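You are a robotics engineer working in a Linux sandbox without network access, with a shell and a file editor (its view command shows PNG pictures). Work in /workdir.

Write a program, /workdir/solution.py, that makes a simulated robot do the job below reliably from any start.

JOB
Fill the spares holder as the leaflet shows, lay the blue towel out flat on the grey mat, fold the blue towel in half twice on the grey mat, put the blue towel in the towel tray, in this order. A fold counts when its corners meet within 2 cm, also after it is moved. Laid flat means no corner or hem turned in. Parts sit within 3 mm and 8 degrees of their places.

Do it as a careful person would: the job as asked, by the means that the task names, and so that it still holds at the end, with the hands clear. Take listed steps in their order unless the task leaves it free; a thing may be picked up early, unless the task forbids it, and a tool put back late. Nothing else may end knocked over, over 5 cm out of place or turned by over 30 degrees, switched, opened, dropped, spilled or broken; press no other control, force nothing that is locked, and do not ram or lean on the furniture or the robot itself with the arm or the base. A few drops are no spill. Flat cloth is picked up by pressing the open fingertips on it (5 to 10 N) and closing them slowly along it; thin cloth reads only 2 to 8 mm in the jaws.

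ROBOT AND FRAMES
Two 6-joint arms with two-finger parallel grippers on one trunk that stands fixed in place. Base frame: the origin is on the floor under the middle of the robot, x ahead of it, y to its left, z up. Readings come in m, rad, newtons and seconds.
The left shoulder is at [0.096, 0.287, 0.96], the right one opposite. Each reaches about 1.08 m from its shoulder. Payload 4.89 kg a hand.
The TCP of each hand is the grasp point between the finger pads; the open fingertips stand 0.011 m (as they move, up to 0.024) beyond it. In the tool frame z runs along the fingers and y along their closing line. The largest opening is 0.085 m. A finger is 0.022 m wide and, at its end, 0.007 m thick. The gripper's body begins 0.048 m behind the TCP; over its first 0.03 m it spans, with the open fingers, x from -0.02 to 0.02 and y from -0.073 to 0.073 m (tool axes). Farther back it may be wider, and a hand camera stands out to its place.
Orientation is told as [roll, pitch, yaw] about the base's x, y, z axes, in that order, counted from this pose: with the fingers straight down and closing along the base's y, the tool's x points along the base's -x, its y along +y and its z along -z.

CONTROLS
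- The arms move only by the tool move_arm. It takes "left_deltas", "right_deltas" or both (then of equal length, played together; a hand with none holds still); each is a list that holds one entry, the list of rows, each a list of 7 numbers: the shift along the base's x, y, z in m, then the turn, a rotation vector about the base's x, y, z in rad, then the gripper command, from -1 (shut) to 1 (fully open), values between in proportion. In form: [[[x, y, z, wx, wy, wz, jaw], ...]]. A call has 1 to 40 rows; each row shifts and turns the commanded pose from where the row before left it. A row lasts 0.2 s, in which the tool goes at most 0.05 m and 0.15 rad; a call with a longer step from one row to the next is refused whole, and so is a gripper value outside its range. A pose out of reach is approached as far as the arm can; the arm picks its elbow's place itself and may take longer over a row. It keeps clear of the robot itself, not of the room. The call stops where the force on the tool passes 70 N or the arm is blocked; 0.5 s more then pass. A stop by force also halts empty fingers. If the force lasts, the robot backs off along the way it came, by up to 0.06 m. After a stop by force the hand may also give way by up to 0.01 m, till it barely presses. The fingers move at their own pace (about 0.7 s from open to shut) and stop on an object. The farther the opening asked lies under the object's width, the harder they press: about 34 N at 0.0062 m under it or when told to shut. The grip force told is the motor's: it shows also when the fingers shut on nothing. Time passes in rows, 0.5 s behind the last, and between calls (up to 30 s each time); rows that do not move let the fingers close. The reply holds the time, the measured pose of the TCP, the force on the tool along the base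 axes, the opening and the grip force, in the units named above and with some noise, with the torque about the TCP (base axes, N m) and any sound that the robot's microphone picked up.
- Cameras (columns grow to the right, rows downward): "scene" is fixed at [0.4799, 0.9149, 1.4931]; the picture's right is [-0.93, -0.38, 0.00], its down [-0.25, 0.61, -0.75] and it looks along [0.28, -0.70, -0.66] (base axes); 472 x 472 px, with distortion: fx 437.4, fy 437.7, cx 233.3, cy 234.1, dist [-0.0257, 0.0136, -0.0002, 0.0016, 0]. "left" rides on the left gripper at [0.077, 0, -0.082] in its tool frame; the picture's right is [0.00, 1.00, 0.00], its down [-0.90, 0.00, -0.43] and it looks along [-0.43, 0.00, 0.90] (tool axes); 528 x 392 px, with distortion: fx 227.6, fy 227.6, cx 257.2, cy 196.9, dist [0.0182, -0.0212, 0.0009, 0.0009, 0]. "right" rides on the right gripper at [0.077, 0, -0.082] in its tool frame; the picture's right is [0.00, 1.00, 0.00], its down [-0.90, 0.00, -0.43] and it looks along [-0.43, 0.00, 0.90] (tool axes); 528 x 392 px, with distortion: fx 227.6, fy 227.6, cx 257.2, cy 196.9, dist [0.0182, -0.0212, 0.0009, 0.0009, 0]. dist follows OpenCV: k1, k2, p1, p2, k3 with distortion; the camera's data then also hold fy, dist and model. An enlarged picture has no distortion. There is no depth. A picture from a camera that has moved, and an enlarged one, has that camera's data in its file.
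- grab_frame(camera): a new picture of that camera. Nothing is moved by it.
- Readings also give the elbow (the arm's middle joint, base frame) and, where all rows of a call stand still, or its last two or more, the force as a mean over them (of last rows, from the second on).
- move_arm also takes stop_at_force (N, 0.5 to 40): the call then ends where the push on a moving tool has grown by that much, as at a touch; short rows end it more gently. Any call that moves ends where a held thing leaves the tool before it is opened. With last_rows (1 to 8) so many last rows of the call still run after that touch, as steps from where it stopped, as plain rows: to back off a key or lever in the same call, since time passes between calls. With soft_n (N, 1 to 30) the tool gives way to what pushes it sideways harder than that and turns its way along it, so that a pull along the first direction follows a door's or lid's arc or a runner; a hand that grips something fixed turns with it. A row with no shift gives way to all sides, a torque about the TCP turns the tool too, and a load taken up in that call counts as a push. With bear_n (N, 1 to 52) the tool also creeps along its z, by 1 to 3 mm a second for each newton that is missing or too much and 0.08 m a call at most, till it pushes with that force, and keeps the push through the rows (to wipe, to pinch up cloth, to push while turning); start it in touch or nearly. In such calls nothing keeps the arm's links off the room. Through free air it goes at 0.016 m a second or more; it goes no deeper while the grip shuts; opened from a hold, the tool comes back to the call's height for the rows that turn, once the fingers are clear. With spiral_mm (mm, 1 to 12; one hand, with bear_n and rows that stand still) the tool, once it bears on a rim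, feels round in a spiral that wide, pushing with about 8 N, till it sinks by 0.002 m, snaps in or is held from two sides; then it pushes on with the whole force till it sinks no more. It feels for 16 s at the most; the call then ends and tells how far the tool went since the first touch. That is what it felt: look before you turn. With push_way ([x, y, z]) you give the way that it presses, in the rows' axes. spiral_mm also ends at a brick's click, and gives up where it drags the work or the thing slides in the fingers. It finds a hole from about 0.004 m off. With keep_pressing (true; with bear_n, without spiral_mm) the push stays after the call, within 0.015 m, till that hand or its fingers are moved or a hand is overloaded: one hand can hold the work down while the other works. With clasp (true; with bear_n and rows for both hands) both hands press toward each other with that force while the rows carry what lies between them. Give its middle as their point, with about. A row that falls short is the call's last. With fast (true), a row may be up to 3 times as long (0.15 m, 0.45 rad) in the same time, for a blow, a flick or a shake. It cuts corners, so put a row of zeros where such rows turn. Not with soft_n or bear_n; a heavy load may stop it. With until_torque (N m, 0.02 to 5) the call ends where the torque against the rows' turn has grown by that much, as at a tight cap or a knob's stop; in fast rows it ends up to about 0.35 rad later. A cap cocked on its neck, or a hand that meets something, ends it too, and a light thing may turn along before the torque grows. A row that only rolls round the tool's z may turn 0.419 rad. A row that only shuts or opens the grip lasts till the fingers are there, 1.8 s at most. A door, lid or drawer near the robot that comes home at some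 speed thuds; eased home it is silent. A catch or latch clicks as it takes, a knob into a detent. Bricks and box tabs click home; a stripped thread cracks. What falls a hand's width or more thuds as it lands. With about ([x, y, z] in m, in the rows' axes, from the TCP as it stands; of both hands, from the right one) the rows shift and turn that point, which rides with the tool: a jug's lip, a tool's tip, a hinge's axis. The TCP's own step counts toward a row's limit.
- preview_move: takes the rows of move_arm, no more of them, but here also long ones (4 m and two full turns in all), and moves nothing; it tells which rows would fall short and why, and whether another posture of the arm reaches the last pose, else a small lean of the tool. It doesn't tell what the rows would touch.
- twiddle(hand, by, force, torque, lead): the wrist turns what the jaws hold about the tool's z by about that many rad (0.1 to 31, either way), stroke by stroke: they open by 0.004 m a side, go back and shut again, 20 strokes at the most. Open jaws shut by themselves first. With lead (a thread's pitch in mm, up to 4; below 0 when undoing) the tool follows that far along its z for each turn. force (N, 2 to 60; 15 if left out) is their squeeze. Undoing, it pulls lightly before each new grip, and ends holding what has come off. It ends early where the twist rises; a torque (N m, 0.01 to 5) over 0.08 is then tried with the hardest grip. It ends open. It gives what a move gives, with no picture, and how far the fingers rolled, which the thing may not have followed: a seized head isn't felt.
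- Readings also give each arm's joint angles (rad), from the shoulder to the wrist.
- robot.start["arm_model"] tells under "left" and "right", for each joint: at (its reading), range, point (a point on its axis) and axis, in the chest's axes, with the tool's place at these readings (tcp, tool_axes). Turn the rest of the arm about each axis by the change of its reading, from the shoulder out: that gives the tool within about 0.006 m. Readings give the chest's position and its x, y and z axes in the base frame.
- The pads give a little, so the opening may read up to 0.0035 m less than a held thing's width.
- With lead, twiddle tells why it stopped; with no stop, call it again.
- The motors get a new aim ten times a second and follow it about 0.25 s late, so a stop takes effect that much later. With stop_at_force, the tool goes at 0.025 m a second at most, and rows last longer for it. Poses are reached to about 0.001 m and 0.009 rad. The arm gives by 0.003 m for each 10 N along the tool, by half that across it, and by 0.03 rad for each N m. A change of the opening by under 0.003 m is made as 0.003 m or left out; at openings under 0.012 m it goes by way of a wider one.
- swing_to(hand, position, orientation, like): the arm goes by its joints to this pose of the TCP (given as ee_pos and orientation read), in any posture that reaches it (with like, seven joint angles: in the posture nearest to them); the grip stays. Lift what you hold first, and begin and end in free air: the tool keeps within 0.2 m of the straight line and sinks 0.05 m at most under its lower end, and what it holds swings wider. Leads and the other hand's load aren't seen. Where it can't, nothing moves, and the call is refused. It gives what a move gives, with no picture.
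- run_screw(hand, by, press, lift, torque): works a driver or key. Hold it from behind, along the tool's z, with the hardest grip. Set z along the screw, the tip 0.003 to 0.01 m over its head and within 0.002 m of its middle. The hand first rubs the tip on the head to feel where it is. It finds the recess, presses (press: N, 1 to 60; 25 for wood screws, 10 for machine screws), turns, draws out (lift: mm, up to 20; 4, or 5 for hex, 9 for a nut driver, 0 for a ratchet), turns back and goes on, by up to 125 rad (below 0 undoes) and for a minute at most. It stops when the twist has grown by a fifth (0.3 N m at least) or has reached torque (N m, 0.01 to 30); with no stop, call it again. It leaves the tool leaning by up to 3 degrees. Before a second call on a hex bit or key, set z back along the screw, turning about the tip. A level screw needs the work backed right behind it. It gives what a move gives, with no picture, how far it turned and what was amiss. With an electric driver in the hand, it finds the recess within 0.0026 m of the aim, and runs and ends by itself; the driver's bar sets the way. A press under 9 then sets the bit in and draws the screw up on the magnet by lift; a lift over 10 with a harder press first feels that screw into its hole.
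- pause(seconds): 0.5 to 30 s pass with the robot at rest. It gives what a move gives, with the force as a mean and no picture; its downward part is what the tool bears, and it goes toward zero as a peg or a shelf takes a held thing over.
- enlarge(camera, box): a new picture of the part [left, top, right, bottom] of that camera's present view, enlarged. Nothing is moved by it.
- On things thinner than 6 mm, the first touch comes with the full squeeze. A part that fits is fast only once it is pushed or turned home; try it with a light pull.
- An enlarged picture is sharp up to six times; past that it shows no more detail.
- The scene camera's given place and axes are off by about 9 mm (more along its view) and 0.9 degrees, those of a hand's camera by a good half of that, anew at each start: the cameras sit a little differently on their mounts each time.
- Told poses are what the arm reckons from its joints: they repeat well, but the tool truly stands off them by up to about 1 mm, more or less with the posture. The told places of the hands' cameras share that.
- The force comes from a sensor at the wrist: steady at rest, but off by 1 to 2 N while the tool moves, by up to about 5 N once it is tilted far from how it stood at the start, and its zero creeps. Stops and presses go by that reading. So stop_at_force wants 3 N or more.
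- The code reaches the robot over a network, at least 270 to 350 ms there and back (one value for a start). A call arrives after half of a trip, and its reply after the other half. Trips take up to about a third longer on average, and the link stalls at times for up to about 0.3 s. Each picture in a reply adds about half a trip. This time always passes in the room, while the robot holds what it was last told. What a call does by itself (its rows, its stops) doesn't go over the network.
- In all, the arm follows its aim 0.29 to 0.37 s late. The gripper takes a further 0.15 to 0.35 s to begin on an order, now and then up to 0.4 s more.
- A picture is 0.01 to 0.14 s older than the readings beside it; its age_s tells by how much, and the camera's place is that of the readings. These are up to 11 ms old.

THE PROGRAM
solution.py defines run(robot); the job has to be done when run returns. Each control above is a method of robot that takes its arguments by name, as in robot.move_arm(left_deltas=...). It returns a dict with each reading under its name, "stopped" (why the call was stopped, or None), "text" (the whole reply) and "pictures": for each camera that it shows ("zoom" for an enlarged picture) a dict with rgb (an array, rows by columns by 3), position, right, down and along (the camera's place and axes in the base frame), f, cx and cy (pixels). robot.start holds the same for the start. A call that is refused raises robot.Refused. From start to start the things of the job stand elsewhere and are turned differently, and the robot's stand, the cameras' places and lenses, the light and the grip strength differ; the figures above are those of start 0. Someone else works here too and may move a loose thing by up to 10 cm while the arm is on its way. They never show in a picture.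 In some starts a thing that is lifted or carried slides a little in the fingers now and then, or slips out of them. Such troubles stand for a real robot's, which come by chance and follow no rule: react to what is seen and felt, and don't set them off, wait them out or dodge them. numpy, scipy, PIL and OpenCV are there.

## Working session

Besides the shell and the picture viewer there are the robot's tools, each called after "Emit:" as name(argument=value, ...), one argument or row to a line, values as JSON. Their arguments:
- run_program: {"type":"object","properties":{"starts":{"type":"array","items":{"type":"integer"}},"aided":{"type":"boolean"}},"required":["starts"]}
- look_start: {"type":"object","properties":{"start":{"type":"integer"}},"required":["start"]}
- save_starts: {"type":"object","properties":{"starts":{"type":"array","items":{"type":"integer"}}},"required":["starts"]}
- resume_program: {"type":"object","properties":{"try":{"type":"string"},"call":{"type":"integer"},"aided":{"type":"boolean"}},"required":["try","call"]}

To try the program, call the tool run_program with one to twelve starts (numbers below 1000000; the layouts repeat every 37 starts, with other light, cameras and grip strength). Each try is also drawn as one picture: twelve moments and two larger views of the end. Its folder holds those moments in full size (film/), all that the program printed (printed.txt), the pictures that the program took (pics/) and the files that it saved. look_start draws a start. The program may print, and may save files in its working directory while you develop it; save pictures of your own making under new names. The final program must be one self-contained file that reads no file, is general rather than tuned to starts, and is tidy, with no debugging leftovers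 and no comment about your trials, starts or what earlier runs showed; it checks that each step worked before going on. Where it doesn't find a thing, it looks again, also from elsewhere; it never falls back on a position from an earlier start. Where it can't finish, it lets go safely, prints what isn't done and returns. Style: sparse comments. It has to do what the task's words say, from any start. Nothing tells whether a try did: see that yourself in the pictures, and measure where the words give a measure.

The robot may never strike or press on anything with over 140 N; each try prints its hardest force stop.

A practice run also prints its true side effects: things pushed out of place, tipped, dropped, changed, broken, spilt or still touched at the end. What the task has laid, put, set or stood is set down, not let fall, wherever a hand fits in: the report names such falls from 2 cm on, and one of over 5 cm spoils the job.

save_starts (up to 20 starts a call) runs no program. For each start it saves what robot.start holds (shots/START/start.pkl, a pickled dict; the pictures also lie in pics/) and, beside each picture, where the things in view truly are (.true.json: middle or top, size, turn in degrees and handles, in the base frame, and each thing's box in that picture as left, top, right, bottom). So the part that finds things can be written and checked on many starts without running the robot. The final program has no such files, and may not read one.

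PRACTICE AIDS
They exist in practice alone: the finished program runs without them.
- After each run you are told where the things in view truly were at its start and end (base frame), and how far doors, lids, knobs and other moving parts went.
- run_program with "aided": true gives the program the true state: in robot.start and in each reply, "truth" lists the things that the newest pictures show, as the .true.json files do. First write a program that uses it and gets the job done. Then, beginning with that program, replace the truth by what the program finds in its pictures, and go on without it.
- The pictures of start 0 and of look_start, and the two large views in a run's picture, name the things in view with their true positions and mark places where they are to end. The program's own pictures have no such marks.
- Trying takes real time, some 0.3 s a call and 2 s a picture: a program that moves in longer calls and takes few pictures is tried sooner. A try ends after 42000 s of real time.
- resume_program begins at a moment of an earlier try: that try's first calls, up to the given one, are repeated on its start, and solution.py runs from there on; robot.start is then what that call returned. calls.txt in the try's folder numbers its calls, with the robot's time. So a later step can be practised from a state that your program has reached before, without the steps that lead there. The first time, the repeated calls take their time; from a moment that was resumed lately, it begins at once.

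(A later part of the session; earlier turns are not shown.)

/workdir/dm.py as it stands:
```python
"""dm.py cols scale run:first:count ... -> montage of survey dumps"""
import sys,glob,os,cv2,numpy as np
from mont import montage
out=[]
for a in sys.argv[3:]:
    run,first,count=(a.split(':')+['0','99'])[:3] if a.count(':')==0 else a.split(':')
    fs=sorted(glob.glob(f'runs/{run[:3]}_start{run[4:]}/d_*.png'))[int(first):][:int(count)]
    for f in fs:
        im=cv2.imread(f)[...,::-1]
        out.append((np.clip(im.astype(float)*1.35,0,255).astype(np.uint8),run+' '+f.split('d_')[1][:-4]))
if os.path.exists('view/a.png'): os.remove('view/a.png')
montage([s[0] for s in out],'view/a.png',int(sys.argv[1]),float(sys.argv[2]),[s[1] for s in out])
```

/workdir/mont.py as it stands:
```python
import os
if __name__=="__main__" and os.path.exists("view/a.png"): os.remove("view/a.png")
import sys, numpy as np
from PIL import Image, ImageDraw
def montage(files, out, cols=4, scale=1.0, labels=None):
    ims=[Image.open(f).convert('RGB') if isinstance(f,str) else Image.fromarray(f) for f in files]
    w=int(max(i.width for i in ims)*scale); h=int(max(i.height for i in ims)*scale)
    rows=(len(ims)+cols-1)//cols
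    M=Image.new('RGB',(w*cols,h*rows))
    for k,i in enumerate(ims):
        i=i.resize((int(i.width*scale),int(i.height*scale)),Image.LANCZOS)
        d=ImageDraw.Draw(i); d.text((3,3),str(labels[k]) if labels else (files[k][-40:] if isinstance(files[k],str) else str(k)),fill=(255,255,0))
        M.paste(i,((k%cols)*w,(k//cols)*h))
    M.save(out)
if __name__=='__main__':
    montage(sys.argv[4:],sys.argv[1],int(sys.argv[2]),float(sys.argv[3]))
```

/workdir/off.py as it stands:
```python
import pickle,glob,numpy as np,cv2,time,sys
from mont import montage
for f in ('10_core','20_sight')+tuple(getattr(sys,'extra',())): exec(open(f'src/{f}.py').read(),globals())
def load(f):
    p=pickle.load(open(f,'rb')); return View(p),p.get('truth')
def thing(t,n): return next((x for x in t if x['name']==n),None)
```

View /workdir/view/a.png

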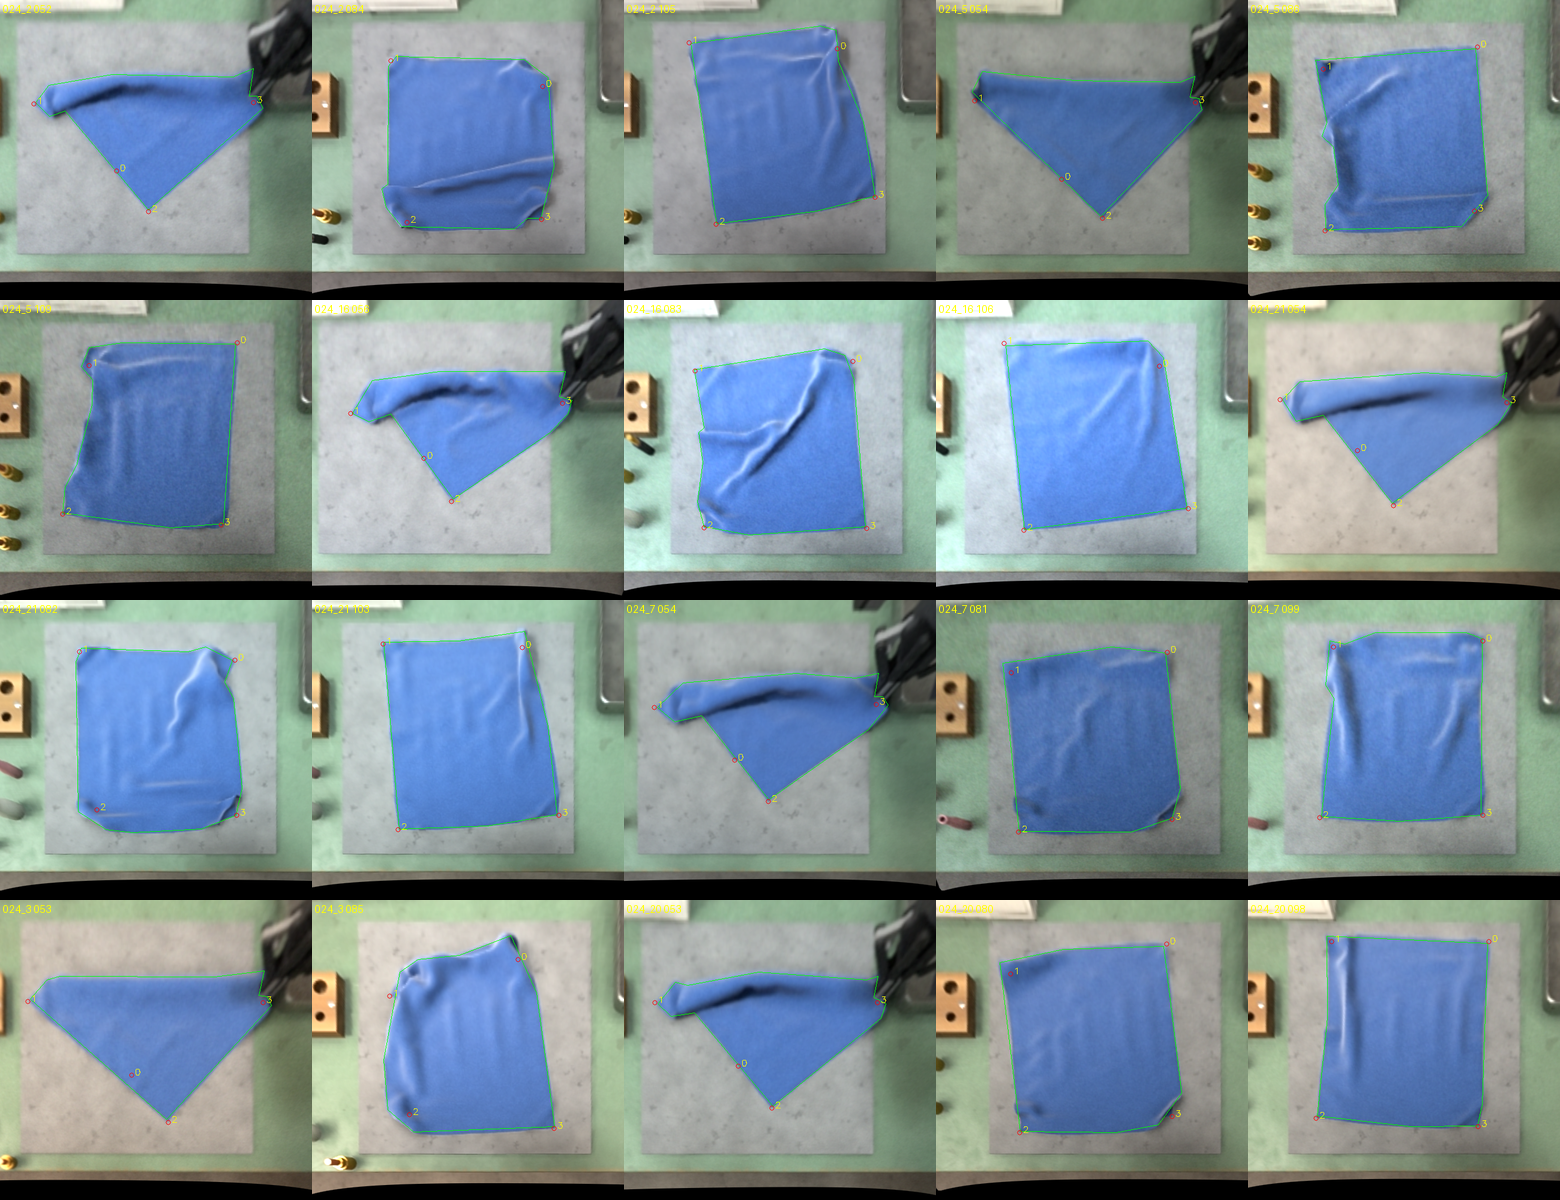

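```bash
cd /workdir && grep -h "^# result" runs/023_start*/log.txt | cut -c1-170; for d in runs/023_start*; do n=$(grep "^# result fold1" $d/log.txt | awk '{print $4}'); [ -n "$n" ] && echo $d $n $(ls $d | grep -E "^p$(printf %03d $((n+2)))|^p$(printf %03d $((n+3)))"); done; cat crop.py | head -30
```

```text
# result fold1 147 gaps [2, 7, 309, 310, 315, 316] [[-2, 0, 5], [-4, -1, 6], [-3, 2, 3], [1, -4, 2]]
# result fold2 177 gaps [41, 50, 97, 106, 134, 149] [[140, 28, 31], [38, 28, 1], [-3, 0, 1], [131, 1, 1]]
# result tray 192 gaps [9, 50, 103, 111, 151, 159] [[52, 52, 1], [-56, 25, 5], [-98, -2, 2], [43, 53, 1]]
# result fold1 122 gaps [5, 11, 311, 312, 314, 315] [[-3, -3, 1], [-4, -4, 12], [-1, -2, 1], [3, 1, 1]]
# result fold2 152 gaps [12, 16, 22, 28, 38, 49] [[-7, -13, 10], [-2, -2, 9], [-23, -46, 1], [-15, -26, 5]]
# result tray 167 gaps [11, 16, 20, 21, 35, 36] [[-18, 53, 3], [-18, 52, 14], [-47, 34, 2], [-33, 39, 9]]
# result fold1 124 gaps [4, 11, 310, 313, 316, 319] [[-2, 2, 1], [-2, -4, 10], [-2, -3, 2], [1, 0, 1]]
# result fold2 154 gaps [6, 7, 30, 31, 35, 37] [[-1, 1, 1], [5, 0, 3], [-11, -33, 1], [-9, -28, 5]]
# result tray 169 gaps [10, 11, 32, 34, 38, 38] [[-26, 53, 1], [-24, 49, 11], [-54, 28, 1], [-48, 28, 9]]
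# result fold1 124 gaps [9, 23, 293, 300, 310, 317] [[-2, 2, 3], [-3, -5, 8], [-2, -2, 5], [13, 15, 6]]
# result fold2 154 gaps [4, 30, 48, 50, 66, 67] [[-2, 2, 3], [0, 0, 6], [-26, -60, 1], [1, -48, 1]]
# result tray 169 gaps [10, 13, 36, 40, 46, 48] [[-18, 40, 3], [-15, 33, 9], [-49, 3, 1], [-36, 4, 3]]
# result fold1 126 gaps [30, 30, 288, 302, 312, 327] [[24, 16, 2], [-2, 1, 1], [-2, -3, 3], [13, 22, 8]]
# result fold2 156 gaps [50, 58, 121, 136, 171, 192] [[182, 52, 1], [49, 26, 1], [-3, 0, 1], [168, 5, 13]]
# result tray 171 gaps [47, 54, 105, 145, 147, 191] [[128, 23, 10], [37, 138, 21], [-10, 155, 1], [90, 50, 1]]
# result fold1 129 gaps [10, 33, 299, 309, 315, 325] [[25, 15, 1], [-3, -1, 6], [-2, -2, 1], [0, 8, 1]]
# result fold2 159 gaps [41, 55, 98, 102, 145, 156] [[145, 53, 1], [46, 27, 5], [-2, 1, 1], [143, 12, 1]]
# result tray 174 gaps [21, 53, 134, 143, 187, 196] [[71, 84, 8], [-53, 33, 6], [-104, 18, 3], [72, 102, 18]]
runs/023_start1 147 p149_left_zoom.pkl p150_right_zoom.pkl
runs/023_start16 122 p124_left_zoom.pkl p125_right_zoom.pkl
runs/023_start17 124 p126_left_zoom.pkl p127_right_zoom.pkl
runs/023_start18 124 p126_left_zoom.pkl p127_right_zoom.pkl
runs/023_start20 126 p128_left_zoom.pkl p129_right_zoom.pkl
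runs/023_start3 129 p131_left_zoom.pkl p132_right_zoom.pkl
"""crop.py cols half run:n:hand:corner ... -> crops round a true corner"""
from off import *
import os
out=[]
for a in sys.argv[3:]:
    run,n,hand=a.split(':')[:3]
    f=glob.glob(f'runs/{run[:3]}_start{run[4:]}/p{int(n):03d}_{hand}*.pkl')[0]
    v,tr=load(f); im=np.clip(v.rgb.astype(float)*1.5,0,255).astype(np.uint8)
    P=v.project(np.array(thing(tr,'blue towel')['own_corners'])); c=P[np.argmin(np.linalg.norm(P-np.array(im.shape[1::-1])/2,axis=1))]
    h=int(sys.argv[2]); k=200/h
    M=np.array([[-k,0,200+k*c[0]],[0,-k,200+k*c[1]]]); im=cv2.warpAffine(im,M,(400,400),flags=cv2.INTER_CUBIC)
    for p in P: cv2.circle(im,tuple(np.int32(M@[*p,1])),4,(255,0,0),1)
    out.append((im,a))
if os.path.exists('view/a.png'): os.remove('view/a.png')
montage([s[0] for s in out],'view/a.png',int(sys.argv[1]),1.0,[s[1] for s in out])
```

```bash
cd /workdir && python3 dm.py 6 0.5 023_1:-3:3 023_16:-3:3 023_17:-3:3 023_18:-3:3 && cp view/a.png view/b.png && python3 crop.py 4 130 023_1:149:left 023_1:150:right 023_16:124:left 023_16:125:right 023_17:126:left 023_17:127:right 023_18:126:left 023_18:127:right; ls runs/023_start16/d_*
```

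```text
runs/023_start16/d_021.png
runs/023_start16/d_032.png
runs/023_start16/d_051.png
runs/023_start16/d_066.png
runs/023_start16/d_089.png
runs/023_start16/d_107.png
runs/023_start16/d_122.png
runs/023_start16/d_152.png
```

View /workdir/view/a.png

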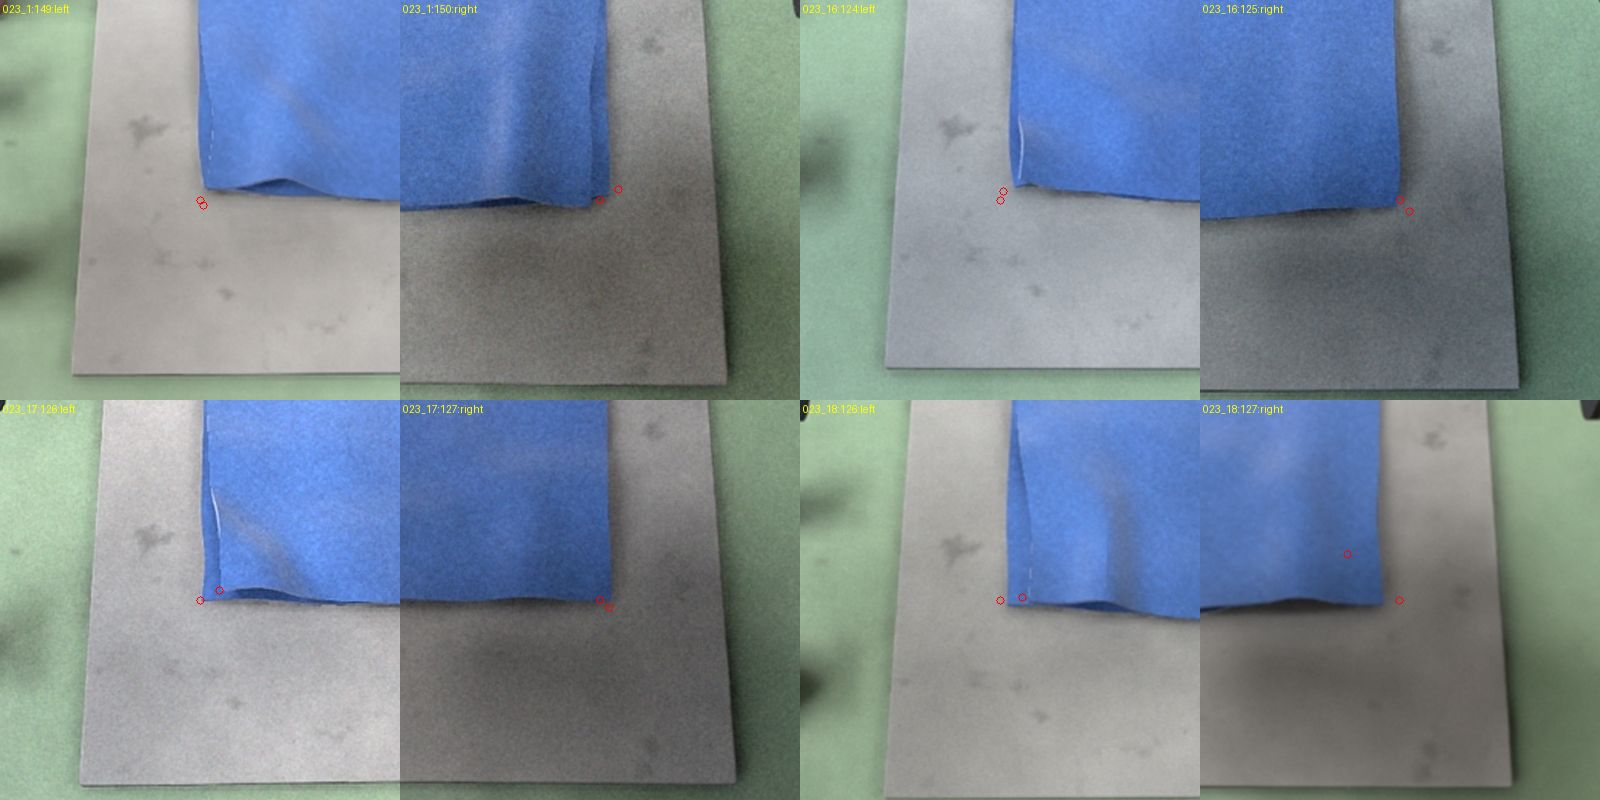

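View /workdir/view/b.png

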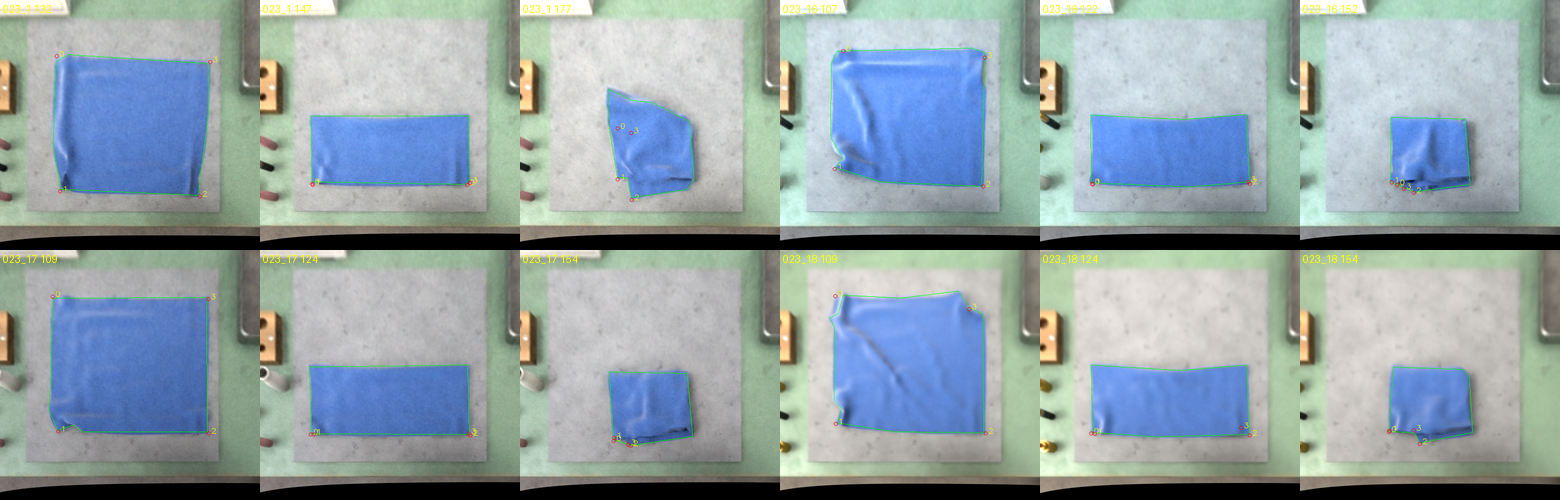

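```bash
cd /workdir && sed -n 225,438p src/30_parts.py; cat ed.py; cat exp/e16.py
```

```text
            arms.move({self.hand: pose(self.bench.mat + offset, self.bench.table_z + 0.26, yaw, heading(yaw) * 0.15), self.hand + "_width": FULL_OPEN})
            sights.append(self.sight())
        if self.spots is None:
            self.locate_holder(sights)
            self.spots = self.ground(sights)
        seats = [Part(kind, self.hole(k) - UP * HOLE_DEPTH, UP, 1.0) for k, (kind, _) in enumerate(LEAFLET)]
        scores = [agreement(sights, seat.kind, seat.foot[None], UP, HOLE_DEPTH)[0] for seat in seats]
        self.filled = {k: seat for k, seat in enumerate(seats) if scores[k] > 0.33}
        self.parts = self.loose([p for kind in KINDS for p in find_parts(sights, kind, self.spots)])
        sure = [p.kind for p in [*self.parts, *self.filled.values()] if p.score > 0.48]
        missing = [kind for kind in KINDS if sure.count(kind) < sum(k is kind for k, _ in LEAFLET)]
        self.parts = self.loose(self.parts + [p for kind in missing for p in find_parts(sights, kind, self.spots, LEVEL_AXES)])
        self.note("parts", self.parts)
        self.note("seats", np.array(scores))

    def loose(self, found):
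        """Those of the found parts that aren't in the holder."""
        return [p for p in apart([*self.filled.values(), *found]) if p.score < 1]

    def look_closer(self, part):
        """The part's exact place as seen from above it; its neighbours are noted anew."""
        sight = self.sight(middle_of(part))
        near = self.spots[np.linalg.norm(self.spots - part.foot, axis=1) < 0.065]
        seen = self.loose([p for kind in KINDS for p in find_parts([sight], kind, near)])
        axes = [axis for axis in LEVEL_AXES if abs(axis @ part.axis) > 0.85]
        again = [p for p in (find_parts([sight], part.kind, near, axes) if axes else seen)
                 if p.kind is part.kind and distance(middle_of(p), middle_of(part)) < (0.02 if axes else 0.008)]
        self.parts = [p for p in apart(self.parts + seen) if distance(middle_of(p), middle_of(part)) > 0.014]
        if not again:
            raise Trouble(f"the {part.kind.name} is no longer where it was")
        if axes:
            return again[0]
        return again[0]._replace(foot=again[0].foot + sight.best_shift(*sight.outline(part.kind, again[0].foot), 0.004)[0])

    def room(self, xy, yaw, width, others, holder):
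        """The least gap between the open fingers and the things round them."""
        gaps, way = [0.012], heading(yaw)
        for side in (1, -1):
            finger, half = xy + side * across(way) * (width / 2 + 0.0055), np.array([0.011, 0.0055])
            gaps += [gap_to_box(p.foot + p.axis * along, finger, way, half)[0] - p.kind.steps[0][0] for p in others for along in (0, 0.04)]
            if holder:
                corners = finger + (np.array([[1, 1], [1, -1], [-1, 1], [-1, -1]]) * half) @ np.array([way, across(way)])
                gaps.append(gap_to_box(corners, self.middle, heading(self.turn), HOLDER / 2).min() * 4 - 0.01)
        return min(gaps)

    def at(self, foot, grip, yaw):
        """The pose that holds, with this grip, an upright part whose foot is there."""
        p = tip_pose(foot[:2], foot[2] + grip.height, yaw, heading(yaw) * grip.lean, grip.width)
        return shifted(p, heading(yaw) * 0.01 * np.sin(grip.lean))

    def best_yaw(self, foot, grip, width, others):
        """The yaw with the most room at which the hand reaches down to the foot; and its merit."""
        radial, options = bearing(self.arms.outward(self.hand, foot)), [(-1.0, 0.0)]
        low = foot[2] + grip.height < self.top + 0.0015
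        for turn in np.radians(np.arange(-90, 91, 10)):
            p = self.at(foot, grip, radial + turn)
            if min(self.arms.spare_reach(self.hand, raised(p, dz)) for dz in (0, 0.07)) > 0.012:
                options.append((self.room(foot[:2], radial + turn, width, others, low) - 0.003 * abs(turn), radial + turn))
        return max(options)

    def plan_grip(self, part, index):
        """Merit, grip, and the yaws for picking the part and for setting it into its hole."""
        others = [p for p in self.parts if p is not part] + list(self.filled.values())
        plans = []
        for lean, higher in itertools.product((0.0, 0.12, 0.25, 0.4), (0.0, 0.003)):
            grip = Grip(part.kind.grip[0] + higher, part.kind.grip[1], lean)
            pick = self.best_yaw(part.foot, grip, part.kind.steps[0][0] * 2 + 0.007, others)
            put = self.best_yaw(self.hole(index) - UP * HOLE_DEPTH, grip, grip.width + 0.006, others)
            plans.append((min(pick[0], put[0]) + 0.1 * (pick[0] + put[0]) - 0.02 * lean - 2 * higher, grip, pick[1], put[1]))
        return max(plans)

    def travel(self, goal, width=None):
        """Rise, then go over the parts to the goal."""
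        arms, hand = self.arms, self.hand
        up = raised(arms.aim[hand], max(goal[2] - arms.aim[hand][2], 0))
        return arms.move({hand: up, "step": 0.025}, {hand: goal, hand + "_width": arms.opening[hand] if width is None else width, "step": 0.04})

    def clamp(self, kind, spot, width, play=0.007):
        """Lower the open fingers round a part and shut them."""
        arms, hand = self.arms, self.hand
        clear = self.bench.table_z + 0.057 - fingertips(spot, width)[2]
        arms.move({hand: raised(spot, clear + 0.024), hand + "_width": kind.steps[0][0] * 2 + play, "rows": 2}, {hand: raised(spot, clear)})
        if arms.move({hand: spot, "step": 0.005}, stop_at_force=5) and arms.aim[hand][2] > spot[2] + 0.002:
            raise Trouble(f"the fingers met something beside the {kind.name}")
        arms.move({hand + "_width": 0.0})
        self.held = kind
        self.note("held", arms.width(hand), width)
        if abs(arms.width(hand) - width) > 0.005:
            self.release()
            raise Trouble(f"the {kind.name} is not in the fingers")

    def carry(self, goal):
        stopped = self.travel(goal)
        if self.arms.width(self.hand) < 0.004:
            kind, self.held = self.held, None
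            raise Trouble(f"the {kind.name} slipped from the fingers")
        if stopped:
            raise Trouble(stopped)

    def touch_down(self, most):
        self.arms.move({self.hand: raised(self.arms.aim[self.hand], -most), "step": 0.0015}, stop_at_force=4)

    def release(self):
        """Open a little and rise clear of the parts."""
        arms, hand = self.arms, self.hand
        rise = max(self.bench.table_z + 0.085 - fingertips(arms.aim[hand])[2], 0)
        arms.move({hand + "_width": max(arms.width(hand) + 0.006, 0.016)}, {hand: raised(arms.aim[hand], rise), "step": 0.02})
        self.held = None

    def free_spot(self):
        spots = [np.array([*(self.bench.mat + offset), self.bench.mat_z]) for offset in ((-0.13, 0.06), (-0.06, 0.1), (-0.14, 0.13))]
        return max(spots, key=lambda spot: min([0.12] + [distance(p.foot, spot) for p in self.parts]))

    def put_aside(self):
        """Stand what is still held on the mat."""
        arms, hand = self.arms, self.hand
        if self.held and arms.width(hand) > 0.004:
            spot = self.free_spot()
            yaw = bearing(arms.outward(hand, spot))
            down = tip_pose(spot[:2], spot[2] + self.held.grip[0] + 0.018, yaw, heading(yaw) * np.hypot(*arms.aim[hand][4:]), 0.02)
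            self.travel(raised(down, 0.05))
            arms.move({hand: down, "step": 0.02})
            self.touch_down(0.045)
        self.release()

    def pick(self, part, index):
        merit, grip, yaw, put_yaw = self.plan_grip(part, index)
        if merit < -0.5:
            raise Trouble(f"a {part.kind.name} is out of reach")
        self.travel(raised(self.at(part.foot, grip, yaw), 0.08 - grip.height), 0.06)
        part = self.look_closer(part)
        width, others = part.kind.steps[0][0] * 2 + 0.007, self.parts + list(self.filled.values())
        if self.room(part.foot[:2], yaw, width, others, False) < min(merit, 0.002):
            yaw = self.best_yaw(part.foot, grip, width, others)[1]
        self.note("pick", part.kind.name, part.foot, part.score, merit, np.array(grip), yaw, put_yaw)
        self.clamp(part.kind, self.at(part.foot, grip, yaw), grip.width)
        return grip, put_yaw

    def insert(self, index, grip, yaw):
        arms, hand, kind = self.arms, self.hand, self.held
        foot = np.array([*self.hole(index)[:2], self.bench.table_z + 0.066])
        self.carry(self.at(foot, grip, yaw))
        sight = self.sight(foot - UP * 0.012, 80)
        shift, _ = sight.best_shift(*self.rims(self.hole(index)), 0.003)
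        slide, seen = sight.best_shift(*sight.outline(kind, foot, top=False, below=0.012), 0.012, UP[None])
        self.note("hole", shift * 1000, "slide", slide[2] * 1000, seen, arms.width(hand))
        rim = self.at(self.hole(index) + shift, grip, yaw)
        arms.move({hand: shifted(arms.aim[hand], shift)}, {hand: raised(rim, 0.004 - min(slide[2], 0)), "step": 0.02})
        for spiral in (3, 6):
            arms.move({hand: arms.aim[hand], "rows": 8}, bear_n=8, push_way=[0, 0, -1], spiral_mm=spiral)
            sunk = rim[2] - arms.aim[hand][2]
            if sunk > HOLE_DEPTH - 0.003:
                break
        self.note("sunk", (rim[:3] - arms.aim[hand][:3]) * 1000)
        if sunk - min(slide[2] + 0.003, 0) < 0.006:
            raise Trouble(f"the {kind.name} did not go into its hole")
        self.release()
        self.filled[index] = Part(kind, self.hole(index) - UP * HOLE_DEPTH, UP, 1.0)

    def stand_up(self, part):
        """Bring a fallen part to the mat, take it aslant there and set it on its foot."""
        arms, hand, width = self.arms, self.hand, part.kind.steps[0][0] * 2

        def across_body(part, dz=0.0):
            radial = bearing(arms.outward(hand, part.foot))
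            yaw = radial + wrap(bearing(part.axis) - radial, np.pi)
            way = heading(yaw) * np.sign(heading(yaw) @ heading(radial))
            return arms.tips(hand, (part.foot + 0.013 * part.axis)[:2], part.foot[2] - width / 2 + 0.0015 + dz, yaw, width=width, way=way)

        self.travel(across_body(part, 0.085), 0.06)
        part = self.look_closer(part)
        self.note("pick", part.kind.name, middle_of(part), part.score, part.axis)
        self.clamp(part.kind, across_body(part), width, 0.011)
        spot = self.free_spot()
        axis = across(arms.outward(hand, spot))
        sense = np.sign(heading(arms.aim[hand][3]) @ part.axis[:2])
        yaw, slant = bearing(sense * axis), (0.96 if sense > 0 else 0.61)
        level = tip_pose(spot[:2], spot[2] + 0.004, yaw, np.zeros(2), width)
        level[4:] = Rotation.from_euler("z", yaw - arms.aim[hand][3]).apply([*arms.aim[hand][4:], 0])[:2]
        self.carry(raised(level, 0.085))
        arms.move({hand: raised(level, 0.008), "step": 0.025})
        self.touch_down(0.015)
        self.held = None
        aslant = tip_pose(spot[:2], spot[2] + 0.0015, yaw, -axis * slant, width)
        arms.move({hand + "_width": width + 0.007}, {hand: raised(aslant, 0.003), "rows": 8}, {hand: aslant}, {hand + "_width": 0.0})
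        upright = tip_pose(spot[:2], spot[2] + 0.02, yaw, axis * (np.pi / 2 - slant), width)
        if arms.width(hand) > width - 0.005:
            arms.move({hand: raised(aslant, 0.03), "step": 0.015}, {hand: raised(upright, 0.01)}, {hand: upright})
            self.touch_down(0.02)
        self.release()

    def fill(self):
        """Set the parts into their holes in the leaflet's order, until a look shows them all there."""
        for _ in range(14):
            try:
                self.survey()
                empty = [index for index in range(len(LEAFLET)) if index not in self.filled]
                if not empty:
                    return
                for index in empty:
                    kind = LEAFLET[index][0]
                    choices = [p for p in self.parts if p.kind is kind]
                    if not choices:
                        raise Trouble(f"no {kind.name} was found")
                    part = max(choices, key=lambda p: min(p.score, 0.55) + (self.plan_grip(p, index)[0] if p.axis[2] else -0.05))
                    if not part.axis[2]:
                        self.stand_up(part)
                        break
                    self.insert(index, *self.pick(part, index))
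            except Trouble as trouble:
                print("holder:", trouble)
                self.note("trouble", str(trouble))
                self.put_aside()
        raise Trouble("the spares holder is not filled")
class Ed:
    def __init__(s,p): s.p='/workdir/'+p; s.s=open(s.p).read()
    def rep(s,a,b):
        assert s.s.count(a)>=1,a
        s.s=s.s.replace(a,b); return s
    def between(s,a,b,new):
        i=s.s.index(a); j=s.s.index(b,i) if b else len(s.s); s.s=s.s[:i]+new+s.s[j:]; return s
    def save(s): open(s.p,'w').write(s.s)
def folds(A, B, shape):
    F = Folding(A, B)
    near = F.first_fold(shape); ref = list(near.values())
    A.move({h: A.tips(h, near[h], B.mat_z + 0.11, 0) for h in HANDS} | {h + '_width': 0.07 for h in HANDS})
    for h in HANDS: F.close_up(h, near[h])
    shape = F.survey(); F.note('result', 'fold1', ref)
    F.second_fold(shape)
    A.move({'left': A.tips('left', ref[0], B.mat_z + 0.11, 0), 'left_width': 0.07}); F.close_up('left', ref[0])
    shape = F.survey(); F.note('result', 'fold2', ref[:1])
    tray, _ = F.find_tray()
    F.to_tray(shape, tray)
    F.find_tray(); F.note('result', 'tray', [tray])
def run(robot):
    robot = Spy(robot); A = Arms(robot); B = Bench(A); log_bench(B)
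    try:
        HolderWork(A, B).fill()
        S = Spreading(A, B)
        folds(A, B, S.lay_flat(5))
    except Trouble as e: print(e); robot.log('# trouble end', e)
```

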